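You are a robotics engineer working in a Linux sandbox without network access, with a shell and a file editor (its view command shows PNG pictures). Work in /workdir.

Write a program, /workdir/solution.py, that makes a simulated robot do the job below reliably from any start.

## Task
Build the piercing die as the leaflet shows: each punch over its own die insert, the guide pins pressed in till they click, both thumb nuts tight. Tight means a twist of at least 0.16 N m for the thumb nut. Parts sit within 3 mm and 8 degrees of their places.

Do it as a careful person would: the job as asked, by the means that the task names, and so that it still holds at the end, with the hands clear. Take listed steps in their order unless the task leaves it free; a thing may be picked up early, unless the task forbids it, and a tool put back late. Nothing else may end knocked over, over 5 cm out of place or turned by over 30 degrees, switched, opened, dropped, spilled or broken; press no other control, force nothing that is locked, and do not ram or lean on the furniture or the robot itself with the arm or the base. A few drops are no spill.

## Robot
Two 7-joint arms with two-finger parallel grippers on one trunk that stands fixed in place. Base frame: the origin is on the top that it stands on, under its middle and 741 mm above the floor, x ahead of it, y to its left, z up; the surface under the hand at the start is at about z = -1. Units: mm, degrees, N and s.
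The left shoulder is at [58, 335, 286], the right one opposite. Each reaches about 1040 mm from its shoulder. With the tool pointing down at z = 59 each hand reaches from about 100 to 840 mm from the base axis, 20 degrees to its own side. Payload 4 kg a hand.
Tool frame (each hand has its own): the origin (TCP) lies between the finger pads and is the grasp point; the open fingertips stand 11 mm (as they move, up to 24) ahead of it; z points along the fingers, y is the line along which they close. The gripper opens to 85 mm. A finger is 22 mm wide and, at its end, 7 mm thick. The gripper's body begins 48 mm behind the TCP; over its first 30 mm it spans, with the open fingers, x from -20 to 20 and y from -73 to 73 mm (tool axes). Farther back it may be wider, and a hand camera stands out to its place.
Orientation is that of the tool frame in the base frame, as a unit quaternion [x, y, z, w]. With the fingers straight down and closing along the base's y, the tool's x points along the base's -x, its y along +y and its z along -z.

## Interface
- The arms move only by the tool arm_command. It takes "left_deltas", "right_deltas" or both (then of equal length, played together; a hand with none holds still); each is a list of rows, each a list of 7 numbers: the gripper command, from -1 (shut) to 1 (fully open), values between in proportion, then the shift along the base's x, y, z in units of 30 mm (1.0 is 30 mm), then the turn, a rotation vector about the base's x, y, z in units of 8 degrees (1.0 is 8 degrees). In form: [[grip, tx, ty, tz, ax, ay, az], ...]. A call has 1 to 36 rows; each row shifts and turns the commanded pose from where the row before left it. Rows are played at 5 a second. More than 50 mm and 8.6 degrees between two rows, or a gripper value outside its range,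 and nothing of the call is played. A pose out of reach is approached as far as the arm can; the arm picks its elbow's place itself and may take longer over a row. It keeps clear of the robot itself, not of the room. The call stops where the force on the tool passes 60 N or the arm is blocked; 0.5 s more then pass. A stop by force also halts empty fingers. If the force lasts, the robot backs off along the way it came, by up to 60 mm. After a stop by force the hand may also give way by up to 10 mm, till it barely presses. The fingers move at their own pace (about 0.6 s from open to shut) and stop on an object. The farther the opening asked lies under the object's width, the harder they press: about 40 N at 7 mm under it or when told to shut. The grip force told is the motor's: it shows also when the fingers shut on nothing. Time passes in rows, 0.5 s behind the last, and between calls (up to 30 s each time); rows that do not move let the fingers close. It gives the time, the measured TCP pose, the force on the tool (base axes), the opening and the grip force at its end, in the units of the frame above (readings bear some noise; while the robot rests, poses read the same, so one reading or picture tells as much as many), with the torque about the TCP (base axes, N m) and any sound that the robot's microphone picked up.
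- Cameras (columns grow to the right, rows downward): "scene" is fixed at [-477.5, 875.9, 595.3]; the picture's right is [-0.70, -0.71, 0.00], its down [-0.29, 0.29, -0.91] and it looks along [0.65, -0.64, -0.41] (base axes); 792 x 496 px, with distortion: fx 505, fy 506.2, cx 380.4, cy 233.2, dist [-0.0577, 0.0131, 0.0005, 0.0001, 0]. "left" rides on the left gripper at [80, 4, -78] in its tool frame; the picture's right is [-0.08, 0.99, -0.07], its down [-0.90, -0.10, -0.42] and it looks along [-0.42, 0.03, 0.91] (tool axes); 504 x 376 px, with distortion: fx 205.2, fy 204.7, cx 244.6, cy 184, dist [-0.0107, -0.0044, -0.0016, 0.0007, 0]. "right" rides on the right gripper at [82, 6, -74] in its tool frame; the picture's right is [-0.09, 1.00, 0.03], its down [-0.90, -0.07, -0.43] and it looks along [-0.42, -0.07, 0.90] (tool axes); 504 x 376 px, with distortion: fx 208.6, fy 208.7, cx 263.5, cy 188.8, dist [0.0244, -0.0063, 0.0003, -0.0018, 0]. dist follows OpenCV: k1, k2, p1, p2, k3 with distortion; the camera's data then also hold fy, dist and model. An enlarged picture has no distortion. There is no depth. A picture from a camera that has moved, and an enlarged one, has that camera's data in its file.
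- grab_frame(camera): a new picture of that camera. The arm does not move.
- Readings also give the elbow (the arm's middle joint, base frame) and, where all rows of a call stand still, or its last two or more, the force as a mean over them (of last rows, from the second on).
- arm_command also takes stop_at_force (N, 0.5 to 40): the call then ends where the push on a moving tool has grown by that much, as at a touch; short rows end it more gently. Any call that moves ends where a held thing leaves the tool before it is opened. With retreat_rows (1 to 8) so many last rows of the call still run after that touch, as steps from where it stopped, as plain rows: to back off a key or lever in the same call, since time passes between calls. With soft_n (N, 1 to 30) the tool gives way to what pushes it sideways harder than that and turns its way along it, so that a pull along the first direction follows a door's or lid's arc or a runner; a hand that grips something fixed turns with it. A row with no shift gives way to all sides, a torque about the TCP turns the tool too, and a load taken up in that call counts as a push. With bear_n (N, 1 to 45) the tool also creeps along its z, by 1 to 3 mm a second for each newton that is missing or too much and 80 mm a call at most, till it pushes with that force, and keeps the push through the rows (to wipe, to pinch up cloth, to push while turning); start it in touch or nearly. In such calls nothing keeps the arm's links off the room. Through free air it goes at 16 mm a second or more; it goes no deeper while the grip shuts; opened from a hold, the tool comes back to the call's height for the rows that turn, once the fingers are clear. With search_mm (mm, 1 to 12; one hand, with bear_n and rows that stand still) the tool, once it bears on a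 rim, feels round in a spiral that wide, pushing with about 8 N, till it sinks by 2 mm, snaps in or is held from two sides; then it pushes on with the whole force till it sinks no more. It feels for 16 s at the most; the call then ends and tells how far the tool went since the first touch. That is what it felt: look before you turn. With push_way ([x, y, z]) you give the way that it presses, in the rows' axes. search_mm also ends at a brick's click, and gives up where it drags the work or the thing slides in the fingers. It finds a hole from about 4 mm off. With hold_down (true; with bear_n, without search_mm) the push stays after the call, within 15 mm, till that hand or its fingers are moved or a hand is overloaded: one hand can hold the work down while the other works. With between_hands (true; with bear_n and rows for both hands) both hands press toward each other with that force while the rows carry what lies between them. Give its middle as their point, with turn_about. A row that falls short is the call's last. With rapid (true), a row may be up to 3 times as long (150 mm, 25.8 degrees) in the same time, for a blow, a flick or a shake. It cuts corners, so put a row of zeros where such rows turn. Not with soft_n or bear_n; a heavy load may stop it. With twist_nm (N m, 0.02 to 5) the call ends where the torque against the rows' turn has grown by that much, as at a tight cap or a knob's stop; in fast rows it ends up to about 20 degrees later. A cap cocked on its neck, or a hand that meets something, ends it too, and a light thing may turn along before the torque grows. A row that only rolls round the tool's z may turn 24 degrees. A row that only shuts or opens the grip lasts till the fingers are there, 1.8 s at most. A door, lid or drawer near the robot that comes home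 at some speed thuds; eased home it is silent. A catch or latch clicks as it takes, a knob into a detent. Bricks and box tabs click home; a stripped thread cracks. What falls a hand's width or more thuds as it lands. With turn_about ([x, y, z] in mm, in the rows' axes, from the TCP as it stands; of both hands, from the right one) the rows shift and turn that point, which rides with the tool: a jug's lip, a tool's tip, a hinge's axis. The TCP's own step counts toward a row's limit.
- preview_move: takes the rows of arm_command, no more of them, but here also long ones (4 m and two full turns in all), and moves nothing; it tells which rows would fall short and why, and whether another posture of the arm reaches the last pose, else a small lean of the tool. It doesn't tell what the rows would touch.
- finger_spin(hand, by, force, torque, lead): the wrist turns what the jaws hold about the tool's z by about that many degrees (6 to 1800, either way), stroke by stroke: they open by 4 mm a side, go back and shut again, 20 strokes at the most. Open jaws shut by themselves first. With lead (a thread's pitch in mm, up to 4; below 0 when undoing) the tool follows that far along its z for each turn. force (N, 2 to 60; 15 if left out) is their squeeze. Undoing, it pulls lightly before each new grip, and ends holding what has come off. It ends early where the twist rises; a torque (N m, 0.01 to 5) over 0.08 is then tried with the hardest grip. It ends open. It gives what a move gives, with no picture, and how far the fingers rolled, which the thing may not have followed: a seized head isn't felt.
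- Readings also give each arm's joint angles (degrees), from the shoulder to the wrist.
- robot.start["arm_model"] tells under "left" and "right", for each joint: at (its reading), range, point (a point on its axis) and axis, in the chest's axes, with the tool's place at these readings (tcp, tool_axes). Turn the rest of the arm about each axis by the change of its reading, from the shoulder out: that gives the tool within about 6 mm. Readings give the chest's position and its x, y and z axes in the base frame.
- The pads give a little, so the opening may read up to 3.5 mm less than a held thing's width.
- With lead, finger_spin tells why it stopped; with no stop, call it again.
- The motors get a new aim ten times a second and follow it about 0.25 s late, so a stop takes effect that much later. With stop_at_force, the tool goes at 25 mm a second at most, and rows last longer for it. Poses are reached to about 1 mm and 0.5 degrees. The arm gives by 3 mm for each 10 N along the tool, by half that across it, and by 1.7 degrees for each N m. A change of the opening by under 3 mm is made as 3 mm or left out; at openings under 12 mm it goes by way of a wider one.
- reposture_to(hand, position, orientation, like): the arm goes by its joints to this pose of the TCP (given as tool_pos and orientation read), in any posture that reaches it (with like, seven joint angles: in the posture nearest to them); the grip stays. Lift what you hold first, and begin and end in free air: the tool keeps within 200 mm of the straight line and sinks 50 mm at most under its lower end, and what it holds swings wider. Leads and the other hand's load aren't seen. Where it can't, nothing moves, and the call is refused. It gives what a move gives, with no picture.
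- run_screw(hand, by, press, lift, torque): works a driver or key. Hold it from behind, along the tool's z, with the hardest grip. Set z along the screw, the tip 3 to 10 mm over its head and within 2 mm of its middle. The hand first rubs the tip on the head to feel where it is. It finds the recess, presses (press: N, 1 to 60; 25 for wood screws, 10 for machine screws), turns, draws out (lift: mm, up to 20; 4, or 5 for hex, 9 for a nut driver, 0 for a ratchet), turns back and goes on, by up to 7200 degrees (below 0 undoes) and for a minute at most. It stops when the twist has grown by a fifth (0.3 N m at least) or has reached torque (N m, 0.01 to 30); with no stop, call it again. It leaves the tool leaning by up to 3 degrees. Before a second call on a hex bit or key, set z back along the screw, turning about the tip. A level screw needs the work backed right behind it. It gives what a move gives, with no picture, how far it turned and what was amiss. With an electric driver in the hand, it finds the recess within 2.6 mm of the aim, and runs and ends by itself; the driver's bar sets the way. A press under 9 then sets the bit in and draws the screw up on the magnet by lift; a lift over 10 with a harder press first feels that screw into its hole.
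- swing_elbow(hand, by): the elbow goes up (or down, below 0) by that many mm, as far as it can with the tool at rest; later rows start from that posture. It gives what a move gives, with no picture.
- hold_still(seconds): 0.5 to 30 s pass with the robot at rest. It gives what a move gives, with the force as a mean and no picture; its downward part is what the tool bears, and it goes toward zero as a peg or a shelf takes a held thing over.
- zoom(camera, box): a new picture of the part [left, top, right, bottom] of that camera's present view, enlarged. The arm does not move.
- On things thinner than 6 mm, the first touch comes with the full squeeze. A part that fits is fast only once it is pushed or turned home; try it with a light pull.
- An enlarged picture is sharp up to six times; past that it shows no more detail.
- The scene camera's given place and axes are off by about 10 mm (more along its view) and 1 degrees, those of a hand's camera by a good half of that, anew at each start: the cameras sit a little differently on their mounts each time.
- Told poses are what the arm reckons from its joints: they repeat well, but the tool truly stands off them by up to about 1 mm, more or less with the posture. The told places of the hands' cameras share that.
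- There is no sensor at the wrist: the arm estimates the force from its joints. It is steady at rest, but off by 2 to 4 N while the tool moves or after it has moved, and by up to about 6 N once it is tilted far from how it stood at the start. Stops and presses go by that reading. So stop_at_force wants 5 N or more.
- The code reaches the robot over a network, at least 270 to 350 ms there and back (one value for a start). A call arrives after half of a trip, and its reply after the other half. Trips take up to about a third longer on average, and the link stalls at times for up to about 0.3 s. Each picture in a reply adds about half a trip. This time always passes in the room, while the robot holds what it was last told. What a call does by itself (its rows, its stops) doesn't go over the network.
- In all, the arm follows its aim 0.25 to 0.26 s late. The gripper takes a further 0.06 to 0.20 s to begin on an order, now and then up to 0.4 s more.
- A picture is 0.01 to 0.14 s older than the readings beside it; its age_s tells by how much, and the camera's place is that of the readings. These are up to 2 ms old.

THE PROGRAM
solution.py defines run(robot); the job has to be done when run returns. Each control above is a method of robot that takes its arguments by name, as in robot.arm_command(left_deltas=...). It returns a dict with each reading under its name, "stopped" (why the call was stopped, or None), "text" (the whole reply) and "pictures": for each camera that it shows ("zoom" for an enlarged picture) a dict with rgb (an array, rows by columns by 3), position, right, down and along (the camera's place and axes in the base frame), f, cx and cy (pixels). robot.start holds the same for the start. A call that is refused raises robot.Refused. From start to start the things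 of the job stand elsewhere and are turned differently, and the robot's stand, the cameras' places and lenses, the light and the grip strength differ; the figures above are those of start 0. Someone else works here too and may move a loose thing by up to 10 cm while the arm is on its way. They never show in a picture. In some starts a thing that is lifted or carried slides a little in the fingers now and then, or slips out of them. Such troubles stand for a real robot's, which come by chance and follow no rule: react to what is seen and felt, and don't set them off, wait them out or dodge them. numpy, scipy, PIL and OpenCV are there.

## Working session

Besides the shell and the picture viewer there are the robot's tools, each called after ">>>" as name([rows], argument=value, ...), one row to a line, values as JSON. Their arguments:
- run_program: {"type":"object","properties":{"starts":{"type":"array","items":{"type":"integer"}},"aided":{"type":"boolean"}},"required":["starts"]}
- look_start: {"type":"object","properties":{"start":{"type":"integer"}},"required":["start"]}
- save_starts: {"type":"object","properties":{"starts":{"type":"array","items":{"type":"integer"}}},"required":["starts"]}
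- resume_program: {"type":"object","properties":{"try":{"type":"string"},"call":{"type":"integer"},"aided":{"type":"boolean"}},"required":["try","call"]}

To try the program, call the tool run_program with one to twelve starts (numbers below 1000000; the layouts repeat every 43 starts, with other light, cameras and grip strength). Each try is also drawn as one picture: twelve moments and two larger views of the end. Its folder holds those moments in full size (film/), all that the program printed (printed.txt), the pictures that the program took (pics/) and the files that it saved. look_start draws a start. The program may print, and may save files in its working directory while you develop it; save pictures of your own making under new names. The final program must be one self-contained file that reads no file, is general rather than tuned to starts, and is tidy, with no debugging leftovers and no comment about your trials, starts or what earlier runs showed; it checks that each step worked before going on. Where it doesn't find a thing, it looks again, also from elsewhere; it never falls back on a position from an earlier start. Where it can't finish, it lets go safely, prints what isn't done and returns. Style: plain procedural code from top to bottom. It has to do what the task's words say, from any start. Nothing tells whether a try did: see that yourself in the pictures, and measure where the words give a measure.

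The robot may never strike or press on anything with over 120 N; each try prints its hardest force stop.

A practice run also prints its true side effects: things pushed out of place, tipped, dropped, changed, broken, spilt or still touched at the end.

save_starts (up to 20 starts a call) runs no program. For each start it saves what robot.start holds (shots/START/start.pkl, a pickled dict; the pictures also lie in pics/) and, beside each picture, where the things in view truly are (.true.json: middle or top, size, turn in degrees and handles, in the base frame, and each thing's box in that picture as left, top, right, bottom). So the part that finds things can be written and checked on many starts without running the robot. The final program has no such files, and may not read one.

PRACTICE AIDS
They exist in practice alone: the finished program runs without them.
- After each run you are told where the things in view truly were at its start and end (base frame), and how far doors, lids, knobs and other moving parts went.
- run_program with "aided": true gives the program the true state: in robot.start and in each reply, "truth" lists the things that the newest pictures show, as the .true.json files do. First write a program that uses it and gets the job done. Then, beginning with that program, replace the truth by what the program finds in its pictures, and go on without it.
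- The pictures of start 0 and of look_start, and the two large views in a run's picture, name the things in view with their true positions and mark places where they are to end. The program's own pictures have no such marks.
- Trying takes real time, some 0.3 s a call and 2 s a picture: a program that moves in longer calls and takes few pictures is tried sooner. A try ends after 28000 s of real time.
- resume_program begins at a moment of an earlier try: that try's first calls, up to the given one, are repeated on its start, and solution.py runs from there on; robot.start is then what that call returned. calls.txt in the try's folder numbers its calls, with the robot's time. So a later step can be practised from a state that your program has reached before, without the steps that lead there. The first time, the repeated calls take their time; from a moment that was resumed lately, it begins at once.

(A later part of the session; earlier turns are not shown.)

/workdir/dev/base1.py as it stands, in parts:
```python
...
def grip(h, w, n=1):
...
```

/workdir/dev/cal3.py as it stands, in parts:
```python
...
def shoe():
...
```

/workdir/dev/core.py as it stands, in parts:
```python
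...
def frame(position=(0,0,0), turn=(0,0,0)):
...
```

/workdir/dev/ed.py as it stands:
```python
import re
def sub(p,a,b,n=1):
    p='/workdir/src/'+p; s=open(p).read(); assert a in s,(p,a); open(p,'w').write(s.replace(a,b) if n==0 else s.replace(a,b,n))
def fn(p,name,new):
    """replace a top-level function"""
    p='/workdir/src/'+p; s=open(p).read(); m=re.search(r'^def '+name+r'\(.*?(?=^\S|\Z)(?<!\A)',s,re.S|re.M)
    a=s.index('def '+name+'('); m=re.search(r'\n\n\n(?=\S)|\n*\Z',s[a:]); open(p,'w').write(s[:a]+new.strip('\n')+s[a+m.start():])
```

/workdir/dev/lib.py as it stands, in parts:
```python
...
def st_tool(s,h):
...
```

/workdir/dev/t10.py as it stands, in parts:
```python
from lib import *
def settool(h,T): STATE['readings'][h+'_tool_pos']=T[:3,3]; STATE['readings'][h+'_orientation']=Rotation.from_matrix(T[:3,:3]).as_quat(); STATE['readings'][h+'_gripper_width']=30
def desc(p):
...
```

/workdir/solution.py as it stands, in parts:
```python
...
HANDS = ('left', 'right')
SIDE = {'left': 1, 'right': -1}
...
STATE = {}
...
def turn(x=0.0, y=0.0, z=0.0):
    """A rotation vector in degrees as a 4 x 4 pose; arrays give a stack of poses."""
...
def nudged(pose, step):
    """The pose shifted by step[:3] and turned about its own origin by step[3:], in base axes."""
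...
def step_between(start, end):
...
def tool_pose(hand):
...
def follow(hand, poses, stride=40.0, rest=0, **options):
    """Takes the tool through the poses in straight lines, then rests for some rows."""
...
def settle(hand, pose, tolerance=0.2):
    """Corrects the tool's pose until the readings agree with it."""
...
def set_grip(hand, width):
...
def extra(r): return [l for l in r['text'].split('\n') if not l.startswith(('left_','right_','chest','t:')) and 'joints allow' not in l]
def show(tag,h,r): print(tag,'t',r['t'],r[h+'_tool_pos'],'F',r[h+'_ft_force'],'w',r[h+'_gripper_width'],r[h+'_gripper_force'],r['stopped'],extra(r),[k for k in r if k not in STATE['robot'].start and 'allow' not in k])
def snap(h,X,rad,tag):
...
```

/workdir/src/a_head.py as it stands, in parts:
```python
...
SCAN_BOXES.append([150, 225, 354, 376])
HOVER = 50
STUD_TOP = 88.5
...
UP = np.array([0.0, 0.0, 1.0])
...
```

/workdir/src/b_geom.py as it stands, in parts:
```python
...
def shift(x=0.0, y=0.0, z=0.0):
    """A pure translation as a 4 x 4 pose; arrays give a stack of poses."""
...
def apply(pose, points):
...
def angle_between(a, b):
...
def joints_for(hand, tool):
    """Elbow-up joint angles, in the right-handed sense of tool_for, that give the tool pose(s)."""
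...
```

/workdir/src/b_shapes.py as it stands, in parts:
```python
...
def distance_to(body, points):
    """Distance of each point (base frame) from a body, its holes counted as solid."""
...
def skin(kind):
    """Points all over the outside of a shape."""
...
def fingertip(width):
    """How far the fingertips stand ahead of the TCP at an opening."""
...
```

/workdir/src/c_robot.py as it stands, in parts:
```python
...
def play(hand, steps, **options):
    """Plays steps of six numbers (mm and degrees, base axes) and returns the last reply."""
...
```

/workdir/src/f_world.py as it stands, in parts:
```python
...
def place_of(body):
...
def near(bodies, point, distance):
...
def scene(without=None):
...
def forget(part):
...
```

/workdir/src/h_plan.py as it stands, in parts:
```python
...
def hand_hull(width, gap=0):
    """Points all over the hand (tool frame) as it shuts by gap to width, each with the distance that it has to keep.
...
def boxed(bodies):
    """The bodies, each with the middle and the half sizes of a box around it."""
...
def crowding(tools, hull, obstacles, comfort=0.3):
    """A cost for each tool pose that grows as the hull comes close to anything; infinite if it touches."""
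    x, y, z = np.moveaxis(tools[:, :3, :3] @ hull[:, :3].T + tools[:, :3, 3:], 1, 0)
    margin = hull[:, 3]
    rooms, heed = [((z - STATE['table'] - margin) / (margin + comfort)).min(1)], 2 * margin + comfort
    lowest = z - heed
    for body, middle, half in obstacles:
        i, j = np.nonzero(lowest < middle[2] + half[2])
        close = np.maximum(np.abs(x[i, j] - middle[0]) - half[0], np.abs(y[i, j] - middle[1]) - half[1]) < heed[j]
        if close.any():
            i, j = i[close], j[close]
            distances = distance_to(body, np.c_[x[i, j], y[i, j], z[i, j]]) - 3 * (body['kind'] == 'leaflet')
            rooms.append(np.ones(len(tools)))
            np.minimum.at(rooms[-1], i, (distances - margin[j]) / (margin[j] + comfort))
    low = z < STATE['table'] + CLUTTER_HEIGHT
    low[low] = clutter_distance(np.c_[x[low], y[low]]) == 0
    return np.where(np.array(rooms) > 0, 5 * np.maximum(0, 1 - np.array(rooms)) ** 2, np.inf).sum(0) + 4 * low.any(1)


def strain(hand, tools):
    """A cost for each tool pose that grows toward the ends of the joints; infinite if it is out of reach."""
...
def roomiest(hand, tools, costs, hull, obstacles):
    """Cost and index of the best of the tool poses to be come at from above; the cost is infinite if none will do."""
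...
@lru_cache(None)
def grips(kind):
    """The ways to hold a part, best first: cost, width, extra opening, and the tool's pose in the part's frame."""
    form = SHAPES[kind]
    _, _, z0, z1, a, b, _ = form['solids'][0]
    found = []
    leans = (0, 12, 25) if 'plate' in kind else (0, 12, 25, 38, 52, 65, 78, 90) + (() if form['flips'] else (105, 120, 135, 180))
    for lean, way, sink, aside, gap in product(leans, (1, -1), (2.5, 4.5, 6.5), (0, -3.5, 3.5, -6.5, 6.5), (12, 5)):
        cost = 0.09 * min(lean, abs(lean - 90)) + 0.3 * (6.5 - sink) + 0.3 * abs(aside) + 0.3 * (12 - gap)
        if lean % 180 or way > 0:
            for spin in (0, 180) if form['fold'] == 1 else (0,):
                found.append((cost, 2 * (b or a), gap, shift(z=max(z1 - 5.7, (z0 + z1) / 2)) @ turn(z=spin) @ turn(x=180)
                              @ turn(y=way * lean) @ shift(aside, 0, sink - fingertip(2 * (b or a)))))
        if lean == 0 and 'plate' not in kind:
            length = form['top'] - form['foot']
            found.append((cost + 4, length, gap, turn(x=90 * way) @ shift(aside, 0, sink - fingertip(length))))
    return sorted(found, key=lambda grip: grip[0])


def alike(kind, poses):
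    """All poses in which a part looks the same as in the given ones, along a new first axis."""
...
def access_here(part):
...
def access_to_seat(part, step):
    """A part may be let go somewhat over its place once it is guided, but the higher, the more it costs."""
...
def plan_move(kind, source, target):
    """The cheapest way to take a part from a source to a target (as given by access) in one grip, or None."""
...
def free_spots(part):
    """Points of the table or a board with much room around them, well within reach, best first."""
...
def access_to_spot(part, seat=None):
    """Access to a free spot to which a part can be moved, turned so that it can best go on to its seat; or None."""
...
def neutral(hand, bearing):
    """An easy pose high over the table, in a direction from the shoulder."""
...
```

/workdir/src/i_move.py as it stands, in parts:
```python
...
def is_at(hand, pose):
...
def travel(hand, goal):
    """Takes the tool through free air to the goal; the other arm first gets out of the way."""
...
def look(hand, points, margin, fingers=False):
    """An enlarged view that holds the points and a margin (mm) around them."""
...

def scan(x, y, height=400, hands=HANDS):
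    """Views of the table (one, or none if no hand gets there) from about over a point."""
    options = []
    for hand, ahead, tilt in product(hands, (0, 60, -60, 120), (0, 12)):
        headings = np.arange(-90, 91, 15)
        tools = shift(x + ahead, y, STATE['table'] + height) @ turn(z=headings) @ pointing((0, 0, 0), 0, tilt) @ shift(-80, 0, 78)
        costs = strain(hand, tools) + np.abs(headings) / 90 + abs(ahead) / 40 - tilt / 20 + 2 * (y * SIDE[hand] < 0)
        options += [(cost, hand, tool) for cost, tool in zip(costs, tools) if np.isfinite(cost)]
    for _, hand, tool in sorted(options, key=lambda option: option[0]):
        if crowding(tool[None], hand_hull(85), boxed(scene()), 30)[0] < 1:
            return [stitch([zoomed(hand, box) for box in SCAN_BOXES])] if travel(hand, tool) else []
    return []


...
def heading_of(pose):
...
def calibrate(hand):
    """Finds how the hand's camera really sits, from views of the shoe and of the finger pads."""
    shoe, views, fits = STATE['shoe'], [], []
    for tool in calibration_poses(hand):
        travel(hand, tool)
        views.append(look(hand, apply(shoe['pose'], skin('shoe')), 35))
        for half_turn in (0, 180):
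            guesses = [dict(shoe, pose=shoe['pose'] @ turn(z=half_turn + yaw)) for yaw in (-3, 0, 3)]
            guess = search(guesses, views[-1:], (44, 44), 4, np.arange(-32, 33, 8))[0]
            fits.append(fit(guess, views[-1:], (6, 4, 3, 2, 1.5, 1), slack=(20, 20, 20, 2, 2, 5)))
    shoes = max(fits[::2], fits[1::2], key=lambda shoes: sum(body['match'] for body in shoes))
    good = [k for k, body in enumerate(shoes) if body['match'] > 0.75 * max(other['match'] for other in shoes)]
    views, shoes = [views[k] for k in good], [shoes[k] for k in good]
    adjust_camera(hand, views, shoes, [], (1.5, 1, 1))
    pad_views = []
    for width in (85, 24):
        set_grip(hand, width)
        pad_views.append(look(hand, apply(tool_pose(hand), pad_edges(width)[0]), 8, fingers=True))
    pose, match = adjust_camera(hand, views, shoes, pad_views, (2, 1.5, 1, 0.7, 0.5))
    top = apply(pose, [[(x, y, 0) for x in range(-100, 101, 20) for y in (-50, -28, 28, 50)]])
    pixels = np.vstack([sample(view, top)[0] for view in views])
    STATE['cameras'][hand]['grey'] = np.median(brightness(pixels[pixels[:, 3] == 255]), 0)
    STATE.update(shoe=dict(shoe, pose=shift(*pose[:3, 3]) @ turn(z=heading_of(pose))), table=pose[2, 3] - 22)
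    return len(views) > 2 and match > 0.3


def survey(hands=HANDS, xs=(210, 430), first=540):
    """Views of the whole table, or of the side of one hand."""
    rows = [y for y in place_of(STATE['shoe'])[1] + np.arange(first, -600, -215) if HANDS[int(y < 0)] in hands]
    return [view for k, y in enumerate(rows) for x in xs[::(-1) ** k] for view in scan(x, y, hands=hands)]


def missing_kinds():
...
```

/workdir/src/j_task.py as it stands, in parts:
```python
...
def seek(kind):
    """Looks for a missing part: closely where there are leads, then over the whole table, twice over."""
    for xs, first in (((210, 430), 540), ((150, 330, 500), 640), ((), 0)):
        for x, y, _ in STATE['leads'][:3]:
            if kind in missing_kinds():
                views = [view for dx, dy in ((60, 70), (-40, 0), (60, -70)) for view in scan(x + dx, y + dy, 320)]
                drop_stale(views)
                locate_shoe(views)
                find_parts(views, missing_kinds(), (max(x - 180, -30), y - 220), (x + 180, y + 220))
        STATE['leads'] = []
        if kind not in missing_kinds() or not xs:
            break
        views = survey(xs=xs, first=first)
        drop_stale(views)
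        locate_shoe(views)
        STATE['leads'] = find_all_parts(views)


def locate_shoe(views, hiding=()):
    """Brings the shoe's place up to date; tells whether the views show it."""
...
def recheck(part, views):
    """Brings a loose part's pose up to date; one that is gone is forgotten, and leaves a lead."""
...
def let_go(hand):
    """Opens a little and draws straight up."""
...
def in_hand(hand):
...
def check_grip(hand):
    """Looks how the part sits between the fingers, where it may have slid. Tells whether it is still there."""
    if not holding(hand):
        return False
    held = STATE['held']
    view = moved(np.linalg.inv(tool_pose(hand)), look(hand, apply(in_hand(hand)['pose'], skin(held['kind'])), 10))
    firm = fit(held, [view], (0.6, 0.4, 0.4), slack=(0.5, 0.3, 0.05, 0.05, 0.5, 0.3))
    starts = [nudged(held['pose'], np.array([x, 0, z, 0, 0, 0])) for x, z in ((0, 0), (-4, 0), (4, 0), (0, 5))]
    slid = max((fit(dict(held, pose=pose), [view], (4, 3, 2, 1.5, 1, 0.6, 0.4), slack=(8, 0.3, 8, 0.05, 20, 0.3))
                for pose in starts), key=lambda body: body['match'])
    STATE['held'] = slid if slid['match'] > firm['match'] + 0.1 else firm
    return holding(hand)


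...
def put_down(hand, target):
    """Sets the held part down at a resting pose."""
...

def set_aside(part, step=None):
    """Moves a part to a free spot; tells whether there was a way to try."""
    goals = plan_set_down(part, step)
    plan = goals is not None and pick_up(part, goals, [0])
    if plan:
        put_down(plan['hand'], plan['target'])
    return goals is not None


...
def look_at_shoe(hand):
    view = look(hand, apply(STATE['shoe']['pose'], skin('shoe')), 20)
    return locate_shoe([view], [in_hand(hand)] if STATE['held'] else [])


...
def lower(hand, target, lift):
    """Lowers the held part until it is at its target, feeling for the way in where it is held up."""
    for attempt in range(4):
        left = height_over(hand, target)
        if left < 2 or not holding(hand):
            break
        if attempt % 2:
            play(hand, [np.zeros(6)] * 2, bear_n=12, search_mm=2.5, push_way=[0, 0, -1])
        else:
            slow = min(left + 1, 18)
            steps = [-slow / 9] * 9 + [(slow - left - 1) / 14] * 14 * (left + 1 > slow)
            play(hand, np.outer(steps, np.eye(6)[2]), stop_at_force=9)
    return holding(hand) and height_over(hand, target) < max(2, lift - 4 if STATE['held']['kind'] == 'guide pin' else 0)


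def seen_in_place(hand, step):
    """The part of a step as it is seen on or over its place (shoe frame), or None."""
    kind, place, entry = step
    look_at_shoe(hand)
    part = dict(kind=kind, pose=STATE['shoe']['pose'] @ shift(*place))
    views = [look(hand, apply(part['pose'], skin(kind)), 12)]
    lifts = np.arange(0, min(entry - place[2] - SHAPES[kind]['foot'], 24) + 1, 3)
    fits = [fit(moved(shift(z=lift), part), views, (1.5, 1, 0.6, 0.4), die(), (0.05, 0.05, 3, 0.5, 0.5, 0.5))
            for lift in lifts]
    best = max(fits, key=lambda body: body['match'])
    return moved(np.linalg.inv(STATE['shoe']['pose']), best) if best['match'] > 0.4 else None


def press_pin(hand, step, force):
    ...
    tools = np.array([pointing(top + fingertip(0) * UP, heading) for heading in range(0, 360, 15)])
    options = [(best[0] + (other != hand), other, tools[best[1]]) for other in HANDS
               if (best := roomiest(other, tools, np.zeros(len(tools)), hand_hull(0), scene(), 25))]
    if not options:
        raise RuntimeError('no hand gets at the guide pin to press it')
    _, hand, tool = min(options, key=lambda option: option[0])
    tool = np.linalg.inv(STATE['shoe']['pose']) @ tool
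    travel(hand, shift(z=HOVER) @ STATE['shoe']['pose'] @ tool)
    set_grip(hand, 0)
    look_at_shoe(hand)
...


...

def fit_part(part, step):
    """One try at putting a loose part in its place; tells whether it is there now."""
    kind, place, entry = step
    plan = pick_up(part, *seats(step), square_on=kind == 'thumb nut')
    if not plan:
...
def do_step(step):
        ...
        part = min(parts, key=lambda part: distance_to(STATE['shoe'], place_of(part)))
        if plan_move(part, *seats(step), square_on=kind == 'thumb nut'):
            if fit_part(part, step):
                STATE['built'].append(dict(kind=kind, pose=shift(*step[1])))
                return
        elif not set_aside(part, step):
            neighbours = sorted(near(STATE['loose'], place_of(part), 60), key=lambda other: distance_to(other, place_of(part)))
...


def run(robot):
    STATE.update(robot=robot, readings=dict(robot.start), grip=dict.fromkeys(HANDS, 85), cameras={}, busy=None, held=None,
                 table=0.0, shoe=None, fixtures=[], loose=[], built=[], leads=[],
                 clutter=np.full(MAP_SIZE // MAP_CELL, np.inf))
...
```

```bash
cd /workdir/dev; cat > why.py <<'E'
from t10 import *
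def why(part,n=5):
    kind=part['kind']; poses=alike(kind,part['pose'][None]).reshape(-1,4,4); obs=near(scene(part),place_of(part),150); R=[]
    for (c,w,gap,g),h in product(grips(kind),HANDS):
        T=poses@g; T=T[(T[:,2,2]<-.45)&(abs(T[:,2,1])<.2)]
        if not len(T) or gap>5: continue
        T=T[np.isfinite(strain(h,T)+strain(h,shift(z=90)@T))]
        if not len(T): continue
        H=hand_hull(w,gap); P=apply(T,H[:,:3]); P=np.concatenate([P,P+50*UP],1); m=np.tile(H[:,3],2)
        D=np.array([P[...,2]-STATE['table']-m]+[distance_to(b,P)-m for b in obs]); bad=np.maximum(0,-D).sum((0,2)); i=bad.argmin(); k,j=np.unravel_index(D[:,i].argmin(),D[:,i].shape)
        R.append((round(bad[i],1),h,round(c,1),w,round(angle_between(T[i,:3,2],-UP)),(['table']+[b['kind'] for b in obs])[k],tuple(H[j%len(H),:3].round()),j//len(H)))
    for r in sorted(R)[:n]: print(*r)
if __name__=='__main__':
  for s,X in ((0,(461,505,17)),(7,(90,-7,2))):
    STATE.update(pickle.load(open(f'world{s}.pkl','rb'))); p=near(STATE['loose'],np.array(X),3)[0]; print(p['pose'],STATE['table'],[(b['kind'],distance_to(b,apply(p['pose'],skin(p['kind']))[:]).min().round(1)) for b in near(scene(p),place_of(p),30)]); why(p)
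    if s==0: print(np.linalg.inv(STATE['fixtures'][0]['pose'])@p['pose'])
E
python why.py | sed 's/np.float64//g'
```

```text
[[  0.    -0.92  -0.4  460.7 ]
 [  0.    -0.4    0.92 504.71]
 [ -1.    -0.     0.    16.74]
 [  0.     0.     0.     1.  ]] -1.0 [('parts board', (0.0))]
4.0 left 9.2 25.9 0 parts board ((-11.0), (-22.0), (19.0)) 0
4.0 left 9.2 25.9 45 parts board ((-2.0), (-15.0), (24.0)) 0
5.5 left 8.7 25.9 0 parts board ((-11.0), (-22.0), (15.0)) 0
7.4 left 8.7 25.9 45 parts board ((-2.0), (-15.0), (24.0)) 0
8.2 left 8.1 25.9 0 parts board ((-11.0), (-22.0), (15.0)) 0
[[ -0.    -0.94  -0.33 146.58]
 [  0.    -0.33   0.94 -73.45]
 [ -1.     0.     0.     7.01]
 [  0.     0.     0.     1.  ]]
[[ 1.   -0.    0.   90.22]
 [ 0.    1.    0.   -7.47]
 [-0.   -0.    1.    2.13]
 [ 0.    0.    0.    1.  ]] -4.0 []
1.1 left 8.7 22.8 38 post ((-11.0), (14.0), (2.0)) 1
1.1 left 8.7 22.8 38 post ((11.0), (-14.0), (2.0)) 1
1.1 right 8.7 22.8 38 post ((-11.0), (14.0), (2.0)) 1
1.1 right 8.7 22.8 38 post ((11.0), (-14.0), (2.0)) 1
8.8 left 7.8 22.8 38 table ((-11.0), (18.0), (24.0)) 0
```

```bash
cd /workdir/dev; python - <<'E'
from ed import *
sub('a_head.py',"HOVER = 50","HOVER = 42")
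fn('h_plan.py','grips','''
def grips(kind):
    """The ways to hold a part, best first: cost, width, extra opening, and the tool's pose in the part's frame."""
    form = SHAPES[kind]
    _, _, z0, z1, a, b, _ = form['solids'][0]
    leans = (12, 25) if 'plate' in kind else (12, 25, 38, 52, 65, 78, 90) + (105, 120, 135, 180) * (not form['flips'])
    across = [(0.09 * min(abs(lean), abs(abs(lean) - 90)), 2 * (b or a), (0, -3.5, 3.5, -6.5, 6.5),
               shift(z=max(z1 - 5.7, (z0 + z1) / 2)) @ turn(z=spin) @ turn(x=180) @ turn(y=lean))
              for lean in (0, *leans, *np.negative(leans)) for spin in ((0, 180) if form['fold'] == 1 else (0,))]
    end_to_end = [(4, form['top'] - form['foot'], (0, -5, 5, -8.5, 8.5), turn(x=way)) for way in (90, -90)]
    found = [(cost + 0.3 * (6.5 - sink + abs(aside) + 12 - gap), width, gap, pose @ shift(aside, 0, sink - fingertip(width)))
             for cost, width, asides, pose in across + end_to_end if width < 60
             for aside, sink, gap in product(asides, (2.5, 4.5, 6.5), (12, 5))]
    return sorted(found, key=lambda grip: grip[0])
''')
fn('j_task.py','pick_up','''
def pick_up(part, target):
    """Takes hold of a part so that it can go to the target. Returns the plan for that, or None."""
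    views = []
    for _ in range(4):
        plan = plan_move(part['kind'], access_here(part), target)
        if not plan:
            return None
        hand, tool = plan['hand'], plan['source'] @ plan['grip']
        above = shift(z=HOVER) @ tool
        if views and np.abs(step_between(tool_pose(hand), above)).max() < 8:
            break
        if not travel(hand, above):
            return None
        set_grip(hand, min(85, plan['width'] + 30))
        views = [look_at(hand, part, 14)]
        if not recheck(part, views):
            return None
    else:
        return None
    part['pose'], STATE['grip'][hand] = plan['source'], plan['width'] + plan['gap']
    follow(hand, [shift(z=22) @ tool], stride=10, rest=1)
    settle(hand, shift(z=22) @ tool, 0.4)
    follow(hand, [tool], stride=4, stop_at_force=8)
    if not recheck(part, views + [look_at(hand, part, 8)]) or not is_at(hand, tool):
        follow(hand, [above], stride=20)
        return None
    settle(hand, shift(*(part['pose'] - plan['source'])[:2, 3]) @ tool, 0.4)
    set_grip(hand, 0)
    nominal = np.linalg.inv(plan['grip'])
    offset = step_between(nominal, np.linalg.inv(tool_pose(hand)) @ part['pose']) * (1, 0, 1, 0, 1, 0)
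    STATE['held'] = dict(kind=part['kind'], width=plan['width'], pose=nudged(nominal, offset))
    STATE['leads'] = [place_of(part)]
    forget(part)
    if not holding(hand):
        let_go(hand)
        return None
    follow(hand, [shift(z=10) @ tool_pose(hand), shift(z=HOVER) @ tool_pose(hand)], stride=20)
    return plan
''')
fn('j_task.py','set_aside','''
def set_aside(part, seat=None):
    """Moves a part to a free spot; tells whether there was a way to try."""
    spot = access_to_spot(part, seat)
    plan = spot and pick_up(part, spot)
    if plan:
        put_down(plan['hand'], plan['target'])
    return bool(spot)
''')
sub('i_move.py','''def scan(''','''def look_at(hand, body, margin):
    return look(hand, apply(body['pose'], skin(body['kind'])), margin)


def scan(''')
sub('i_move.py',"look(hand, apply(shoe['pose'], skin('shoe')), 35)","look_at(hand, shoe, 35)")
sub('j_task.py',"look(hand, apply(in_hand(hand)['pose'], skin(held['kind'])), 10)","look_at(hand, in_hand(hand), 10)")
sub('j_task.py',"""    view = look(hand, apply(STATE['shoe']['pose'], skin('shoe')), 20)
    return locate_shoe([view],""","""    return locate_shoe([look_at(hand, STATE['shoe'], 20)],""")
sub('j_task.py',"look(hand, apply(part['pose'], skin(kind)), 12)","look_at(hand, part, 12)")
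sub('j_task.py',"""    options = [(best[0] + (other != hand), other, tools[best[1]]) for other in HANDS
               if (best := roomiest(other, tools, np.zeros(len(tools)), hand_hull(0), scene(), 25))]
    if not options:
        raise RuntimeError('no hand gets at the guide pin to press it')
    _, hand, tool = min(options, key=lambda option: option[0])
    tool = np.linalg.inv(STATE['shoe']['pose']) @ tool
""","""    (cost, index), hand = min((roomiest(other, tools, 2.0 * (other != hand), hand_hull(0), boxed(scene())), other)
                              for other in HANDS)
    if np.isinf(cost):
        raise RuntimeError('no hand gets at the guide pin to press it')
    tool = np.linalg.inv(STATE['shoe']['pose']) @ tools[index]
""")
sub('j_task.py',"def fit_part(part, step):","def fit_part(part, step, seat):")
sub('j_task.py',"pick_up(part, *seats(step), square_on=kind == 'thumb nut')","pick_up(part, seat)")
sub('j_task.py',"""        if plan_move(part, *seats(step), square_on=kind == 'thumb nut'):
            if fit_part(part, step):""","""        seat = access_to_seat(part, step)
        if plan_move(kind, access_here(part), seat):
            if fit_part(part, step, seat):""")
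sub('j_task.py',"set_aside(part, step):","set_aside(part, seat):")
E
cat > hooks.py <<'E'


# ======== DEV HOOKS (not in the final program)
import pickle as _pk, time as _tm, traceback as _tb, sys as _sys, os as _os, resource as _rs
np.set_printoptions(precision=1,suppress=True,linewidth=200)
_D=dict(depth=0,n=0,log=None,rec=None,truth=None)
def _L(*a):
    _D['log'].write('%4d %6.1f %s%s\n'%(_D['n'],STATE.get('readings',{}).get('t',0),' '*_D['depth'],' '.join(map(str,a)))); _D['log'].flush()
def _pose(T):
    return '[%.1f %.1f %.1f t%.1f h%.1f]'%(*T[:3,3],angle_between(T[:3,2],UP),heading_of(T))
def _s(x):
    if isinstance(x,dict):
        if 'kind' in x: return '<%s %s m%.2f/%d>'%(x['kind'],_pose(x['pose']),x.get('match',0),x.get('length',0))
        if 'grip' in x: return '<plan %s c%.1f w%.0f gap%d grip%s target%s>'%(x['hand'],x['cost'],x['width'],x['gap'],_pose(np.linalg.inv(x['grip'])),_pose(x['target']))
        return 'v%s'%x.get('n','') if 'image' in x else '{}'
    if isinstance(x,np.ndarray): return _pose(x) if x.shape==(4,4) else str(x) if x.size<7 else 'arr'
    if isinstance(x,(list,tuple)): return '('+' '.join(_s(e) for e in x[:4])+')'
    if isinstance(x,float): return '%.1f'%x
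    return 'fn' if callable(x) else str(x)
def _wrap(name,post=None,enter=False):
    f=globals().get(name)
    if f is None: return
    def g(*a,**k):
        head=name+' '+' '.join(_s(x) for x in a); t=_tm.process_time()
        if name in('do_step',) and _D['rec']:
            _pk.dump((_D['n'],{k:v for k,v in STATE.items() if k!='robot'}|{'readings':{k:v for k,v in STATE['readings'].items() if k!='pictures'}}),open('snap%02d.pkl'%len(STATE['built']),'wb'))
        if enter: _L('>',head)
        _D['depth']+=1
        try: r=f(*a,**k)
        finally: _D['depth']-=1
        t=_tm.process_time()-t
        _L('< '+name if enter else head,'->',_s(r),post(*a) if post else '','cpu%.0f'%t if t>1 else ''); return r
    globals()[name]=g
for _n in 'explore do_step fit_part pick_up set_aside seek line_up lower press_pin screw_on put_down finish push_home dislodge'.split(): _wrap(_n,enter=True)
for _n in 'travel seen_in_place find_fixture access_to_spot'.split(): _wrap(_n)
_wrap('calibrate',lambda h:(step_between(STATE['cameras'][h]['told'],STATE['cameras'][h]['mount']),round(STATE['cameras'][h]['scale'],4),_s(STATE['shoe'])))
_wrap('adjust_camera',lambda h,v,s,*a:[round(float(b['match']),2) for b in s])
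_wrap('recheck',lambda p,*a:_s(p)); _wrap('check_grip',lambda *a:_s(STATE['held'])); _wrap('locate_shoe',lambda *a:_s(STATE['shoe']))
_wrap('find_parts',lambda *a:'missing %s\n'%missing_kinds()+'\n'.join('      '+_s(b) for b in STATE['loose']))
_call=call
def call(control,**a):
    try: r=_call(control,**a)
    except STATE['robot'].Refused as e:
        _L('REFUSED',control,e)
        if _D['rec']: _pk.dump((control,None),_D['rec'])
        _D['n']+=1; raise
    _D['n']+=1
    if r.get('truth'): _D['truth']=r['truth']
    if _D['rec']:
        q=dict(r); q['pictures']={c:dict(p,rgb=cv2.imencode('.png',p['rgb'],[cv2.IMWRITE_PNG_COMPRESSION,1])[1]) for c,p in (r.get('pictures') or {}).items()}; _pk.dump((control,q),_D['rec']); _D['rec'].flush()
    ex=[l[:150] for l in r['text'].split('\n') if not l.startswith(('left_','right_','chest','t:','stops so')) and 'joints allow' not in l] if control!='zoom' else []
    opt={k:v for k,v in a.items() if k in('stop_at_force','bear_n','search_mm','by','torque','twist_nm','soft_n')}
    h=a.get('hand') or ('left' if 'left_deltas' in a else 'right')
    if ex or opt: _L(' .',control[:3],opt,r[h+'_tool_pos'],'F',r[h+'_ft_force'],'M',r[h+'_ft_torque'][2],'w',r[h+'_gripper_width'],*ex)
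    return r
_zoomed=zoomed
def zoomed(*a,**k): return dict(_zoomed(*a,**k),n=_D['n'])
_run=run
def run(robot):
    _D.update(log=open('log.txt','w'),rec=open('rec.pkl','wb')); _pk.dump(dict(robot.start),open('start.pkl','wb'))
    try: _run(robot)
    except Exception: _L(_tb.format_exc()); print(_tb.format_exc()[-300:])
    finally: _L('END cpu',round(_tm.process_time()),'MB',_rs.getrusage(0).ru_maxrss//1024,'built',len(STATE['built']))
E
cat > mk.sh <<'E'
#!/bin/bash
cd /workdir; cat src/*.py > solution.py; [ "$1" = final ] || cat dev/hooks.py $@ >> solution.py; python -m pyflakes solution.py 2>/dev/null; python -c "import ast;ast.parse(open('/workdir/solution.py').read())"; wc -l solution.py
E
chmod +x mk.sh; python - <<'E'
from ed import *
sub('j_task.py',"def run(robot):\n","def run(robot):\n    cv2.setNumThreads(1)\n")
E
./mk.sh
cat > fake.py <<'E'
"""dry run with a kinematic fake robot and blank pictures, to catch plain errors"""
from t10 import *
class R:
    class Refused(Exception): pass
    def __init__(s):
        s.start=pickle.load(open('/workdir/shots/0/start.pkl','rb')); s.T={h:st_tool(s.start,h) for h in HANDS}; s.w=dict.fromkeys(HANDS,85); s.t=0
    def rep(s,**k):
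        r=dict(stopped=None,text='',t=s.t,**k)
        for h in HANDS: r.update({h+'_tool_pos':s.T[h][:3,3].round(1).tolist(),h+'_orientation':Rotation.from_matrix(s.T[h][:3,:3]).as_quat(),h+'_gripper_width':s.w[h],h+'_ft_force':[0,0,0],h+'_ft_torque':[0,0,0]})
        return r
    def arm_command(s,**k):
        for h in HANDS:
            for r in k.get(h+'_deltas',[]):
                st=np.array(r[1:])*(30,30,30,8,8,8); assert np.linalg.norm(st[:3])<=50 and np.linalg.norm(st[3:])<=8.6; s.T[h]=nudged(s.T[h],st); s.w[h]=(r[0]+1)*42.5; s.t+=.2
        s.t+=.9; return s.rep()
    def reposture_to(s,hand,position,orientation,like):
        s.T[hand]=st_tool({'a_tool_pos':position,'a_orientation':orientation},'a'); s.t+=6; return s.rep()
    def finger_spin(s,**k): return s.rep()
    def zoom(s,camera,box):
        P=s.T[camera]@STATE['cameras'][camera]['told']; s.t+=.6; assert 0<=box[0]<box[2]<=504 and 0<=box[1]<box[3]<=376
        return s.rep(pictures=dict(zoom=dict(rgb=np.random.randint(100,104,(376,504,3),np.uint8),position=P[:3,3],right=P[:3,0],down=P[:3,1],along=P[:3,2],f=205,cx=250,cy=188)))
exec(open('hooks.py').read()); os.chdir('/tmp')
W=pickle.load(open('/workdir/dev/world0.pkl','rb'))
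def explore():
    STATE.update({k:W[k] for k in ('table','shoe','fixtures','clutter')}); print(calibrate('left')); STATE.update({k:W[k] for k in ('table','shoe','fixtures','clutter')})
    for h in HANDS: STATE['cameras'][h].update(W['cameras'][h])
    print([(v['hand'][0],place_of(v).round(),round(heading_of(v['tool']))) for v in survey()]); STATE['loose']=W['loose']
_fit=fit
def fit(b,*a,**k): _fit(b,*a,**k); return dict(b,match=.8,length=999)
def holding(h): return bool(STATE['held'])
run(R())
E
timeout 500 python fake.py; tail -3 /tmp/log.txt; grep -c . /tmp/log.txt
```

```text
1612 solution.py
Stopped: the die shoe was not found. Not fitted: small insert, square insert, large insert, guide pin, guide pin, spacer, spacer, stripper plate, spring, spring, holder plate, small punch, square punch, large punch, collar, collar, backing plate, thumb nut, thumb nut
   0   95.8 END cpu 4 MB 170 built 0
1
```

```bash
cd /workdir/dev; sed -i "s/^from t10 import \*/exec(open('lib.py').read())/" fake.py; timeout 500 python fake.py; tail -3 /tmp/log.txt; grep -c . /tmp/log.txt; free -m
```

```text
False
[('l', array([214., 799., 400.]), 0), ('l', array([434., 799., 400.]), 0), ('l', array([434., 584., 400.]), 0), ('l', array([214., 584., 400.]), 0), ('l', array([204., 371., 400.]), -60), ('l', array([434., 369., 400.]), 0), ('l', array([434., 154., 400.]), 0), ('l', array([206., 154., 400.]), -45), ('r', array([217., -51., 408.]), 60), ('r', array([434., -57., 408.]), 0), ('r', array([ 434., -272.,  408.]), 0), ('r', array([ 206., -272.,  408.]), -60)]
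ing>", line 29, in g
  File "/workdir/src/j_task.py", line 195, in lower
    steps = [-slow / 9] * 9 + [(slow - left - 1) / 14] * 14 * (left + 1 > slow)
                              ~~~~~~~~~~~~~~~~~~~~~~~~~~~~~~^~~~~~~~~~~~~~~~~~~
TypeError: can't multiply sequence by non-int of type 'numpy.bool'

TypeError: can't multiply sequence by non-int of type 'numpy.bool'

 130  201.4 END cpu 6 MB 186 built 0
90
               total        used        free      shared  buff/cache   available
Mem:            3984         337        3392          13         479        3646
Swap:              0           0           0
```

```bash
cd /workdir/dev; python - <<'E'
from ed import *
sub('j_task.py',"""            slow = min(left + 1, 18)
            steps = [-slow / 9] * 9 + [(slow - left - 1) / 14] * 14 * (left + 1 > slow)
            play(hand, np.outer(steps, np.eye(6)[2]), stop_at_force=9)""","""            follow(hand, [shift(z=-left - 1) @ tool_pose(hand)], stride=2.5, stop_at_force=9)""")
sub('i_move.py',"first=540","first=470"); sub('i_move.py',"-600, -215","-620, -200"); sub('j_task.py',"((210, 430), 540), ((150, 330, 500), 640)","((210, 430), 470), ((150, 330, 500), 590)")
E
timeout 500 python fake.py | tail -n +3; tail -3 /tmp/log.txt; grep -c . /tmp/log.txt; grep -n "False\|None" /tmp/log.txt | head -20 | cut -c1-200; ./mk.sh
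```

```text
Stopped: the guide pin cannot be gripped where it is. Not fitted: guide pin, guide pin, spacer, spacer, stripper plate, spring, spring, holder plate, small punch, square punch, large punch, collar, collar, backing plate, thumb nut, thumb nut
 183  283.9   access_to_spot <guide pin [460.7 504.7 16.7 t90.0 h23.5] m0.64/468> fn -> None  cpu14
 183  283.9  < set_aside -> False  cpu14
 183  283.9 END cpu 26 MB 209 built 3
158
15:  14   36.8 calibrate left -> False (array([-62.3, -10.5, -14.4,  -1.9,   5.8,   1.7]), np.float64(0.9827), '<shoe [291.2 264.0 89.7 t0.0 h-137.4] m0.64/11006>') cpu1
79: 135  207.5 < do_step -> None  cpu2
116: 159  245.9 < do_step -> None  cpu1
153: 183  283.9 < do_step -> None  cpu2
156: 183  283.9   access_to_spot <guide pin [460.7 504.7 16.7 t90.0 h23.5] m0.64/468> fn -> None  cpu14
157: 183  283.9  < set_aside -> False  cpu14
1610 solution.py
```

```bash
cd /workdir/dev; sed -i 's/P+50\*UP/P+HOVER*UP/' why.py; python why.py | sed 's/np.float64//g' | grep -v "^ *\["
```

```text
0.0 left 9.2 25.9 0 parts board ((-11.0), (-22.0), (24.0)) 0
0.0 left 9.8 25.9 0 parts board ((-11.0), (-22.0), (24.0)) 0
2.3 left 9.8 25.9 45 parts board ((2.0), (-19.0), (24.0)) 0
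3.2 left 8.6 25.9 0 parts board ((-11.0), (20.0), (24.0)) 0
3.4 left 8.8 25.9 45 parts board ((-2.0), (-15.0), (24.0)) 0
0.5 left 8.7 22.8 38 post ((-20.0), (-29.0), (-15.0)) 1
0.5 left 8.7 22.8 38 post ((20.0), (29.0), (-15.0)) 1
0.5 right 8.7 22.8 38 post ((-20.0), (-29.0), (-15.0)) 1
0.5 right 8.7 22.8 38 post ((20.0), (29.0), (-15.0)) 1
8.8 left 7.8 22.8 38 table ((-11.0), (18.0), (24.0)) 0
```

```bash
cd /workdir/dev; python - <<'E'
from ed import *
sub('h_plan.py',"""    margin = hull[:, 3]
    rooms, heed = [((z - STATE['table'] - margin) / (margin + comfort)).min(1)], 2 * margin + comfort
""","""    least, heed = hull[:, 3] / 3, 2 * hull[:, 3] + comfort
    rooms = [((z - STATE['table'] - least) / (heed - least)).min(1)]
""")
sub('h_plan.py',"(distances - margin[j]) / (margin[j] + comfort)","(distances - least[j]) / (heed - least)[j]")
sub('h_plan.py',"> 0, 5 * np.maximum","> 0, 12 * np.maximum")
E
timeout 500 python fake.py | tail -n +3; tail -3 /tmp/log.txt;  grep -n "False" /tmp/log.txt | head -20 | cut -c1-200; ./mk.sh
```

```text
Stopped: the guide pin cannot be gripped where it is. Not fitted: guide pin, guide pin, spacer, spacer, stripper plate, spring, spring, holder plate, small punch, square punch, large punch, collar, collar, backing plate, thumb nut, thumb nut
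 183  283.9   access_to_spot <guide pin [460.7 504.7 16.7 t90.0 h23.5] m0.64/468> fn -> None  cpu14
 183  283.9  < set_aside -> False  cpu14
 183  283.9 END cpu 26 MB 208 built 3
15:  14   36.8 calibrate left -> False (array([-58.4, -16. ,  -6.6,  -1.6,   4.9,   0.4]), np.float64(0.9762), '<shoe [294.8 261.5 86.3 t0.0 h-134.6] m0.64/11006>') cpu1
157: 183  283.9  < set_aside -> False  cpu14
1610 solution.py
```

```bash
cd /workdir/dev; cat > t9.py <<'E'
from t10 import *
STATE.update(pickle.load(open(f'world0.pkl','rb'))); STATE['readings']={}
for h in HANDS: settool(h,neutral(h,60*SIDE[h]))
p=near(STATE['loose'],np.array((461,505,17)),3)[0]; a=access_here(p); G=grips('guide pin')
t=time.time(); print([(n,round(G[n][0],1),round(a(n,'left')[0],1)) for n in range(len(G)) if a(n,'left')[0]<99],len(G),time.time()-t)
print(free_spots(p)); P=alike('guide pin',p['pose'][None])[:,0]; print(P[:,2,1].round(3))
import cProfile; cProfile.run("print(access_to_spot(p,access_to_seat(p,STEPS[3])))",'/tmp/p'); import pstats; pstats.Stats('/tmp/p').sort_stats('cumtime').print_stats(14)
E
python t9.py | sed 's/np.float64//g' | cut -c1-220
```

```text
[] 750 0.17927098274230957
[array([240.,  40.,  -1.]), array([360.,  60.,  -1.]), array([400., 180.,  -1.]), array([ 200., -300.,   -1.])]
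[-0.   -0.26 -0.5  -0.71 -0.87 -0.97 -1.   -0.97 -0.87 -0.71 -0.5  -0.26  0.    0.26  0.5   0.71  0.87  0.97  1.    0.97  0.87  0.71  0.5   0.26]
None
Mon Jan  4 03:31:12 2027    /tmp/p

         10089418 function calls in 18.925 seconds

   Ordered by: cumulative time
   List reduced from 174 to 14 due to restriction <14>

   ncalls  tottime  percall  cumtime  percall filename:lineno(function)
        1    0.000    0.000   18.925   18.925 {built-in method builtins.exec}
        1    0.001    0.001   18.925   18.925 <string>:1(<module>)
        1    0.006    0.006   18.918   18.918 /workdir/src/h_plan.py:158(access_to_spot)
       40    0.087    0.002   18.174    0.454 /workdir/src/h_plan.py:130(plan_move)
    20720    0.329    0.000   18.088    0.001 /workdir/src/h_plan.py:104(best_for)
    20720    1.748    0.000   16.935    0.001 /workdir/src/h_plan.py:51(roomiest)
    20498    5.918    0.000   12.341    0.001 /workdir/src/h_plan.py:25(crowding)
    19224    1.603    0.000    2.223    0.000 /workdir/src/b_shapes.py:91(distance_to)
   159351    1.582    0.000    1.582    0.000 {method 'nonzero' of 'numpy.ndarray' objects}
     5080    0.118    0.000    1.210    0.000 /workdir/src/h_plan.py:44(strain)
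     5080    0.271    0.000    1.072    0.000 /workdir/src/b_geom.py:50(joints_for)
    34838    0.140    0.000    0.880    0.000 /workdir/src/b_geom.py:9(shift)
```

```bash
cd /workdir/dev; cat > t9.py <<'E'
from t10 import *
STATE.update(pickle.load(open(f'world0.pkl','rb'))); STATE['readings']={}
for h in HANDS: settool(h,neutral(h,60*SIDE[h]))
p=near(STATE['loose'],np.array((461,505,17)),3)[0]; G=grips('guide pin'); P=alike('guide pin',p['pose'][None])[:,0]; obs=near(scene(p),place_of(p),150)
for c,w,gap,g in G:
    if w>20 and 9.1<c<9.3:
        T=P@g; T=T[T[:,2,2]<-.99]; H=hand_hull(w,gap)
        print(T[0,:3,3],joints_for('left',T[0]).round(),strain('left',T),[(b['kind'],crowding(T,H,boxed([b]))[0].round(1),distance_to(b,apply(T[0],H[:,:3])).min().round(1)) for b in obs if crowding(T,H,boxed([b]))[0]>0])
E
python t9.py | sed 's/np.float64//g' | cut -c1-220
```

```text
[468.5  508.09  36.34] [  24.   40.    0.  106.    0.   34. -180.] [inf] [('parts board', (3.8), (1.1)), ('leaflet', (inf), (3.5))]
[452.9  501.32  36.34] [  24.   39.    0.  110.    0.   32. -180.] [inf] [('parts board', (inf), (0.0))]
[452.9  501.32  36.34] [ 24.  39.   0. 110.   0.  32.   0.] [0.32] [('parts board', (inf), (0.0))]
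[468.5  508.09  36.34] [ 24.  40.   0. 106.   0.  34.   0.] [0.24] [('parts board', (3.8), (1.1)), ('leaflet', (inf), (3.5))]
```

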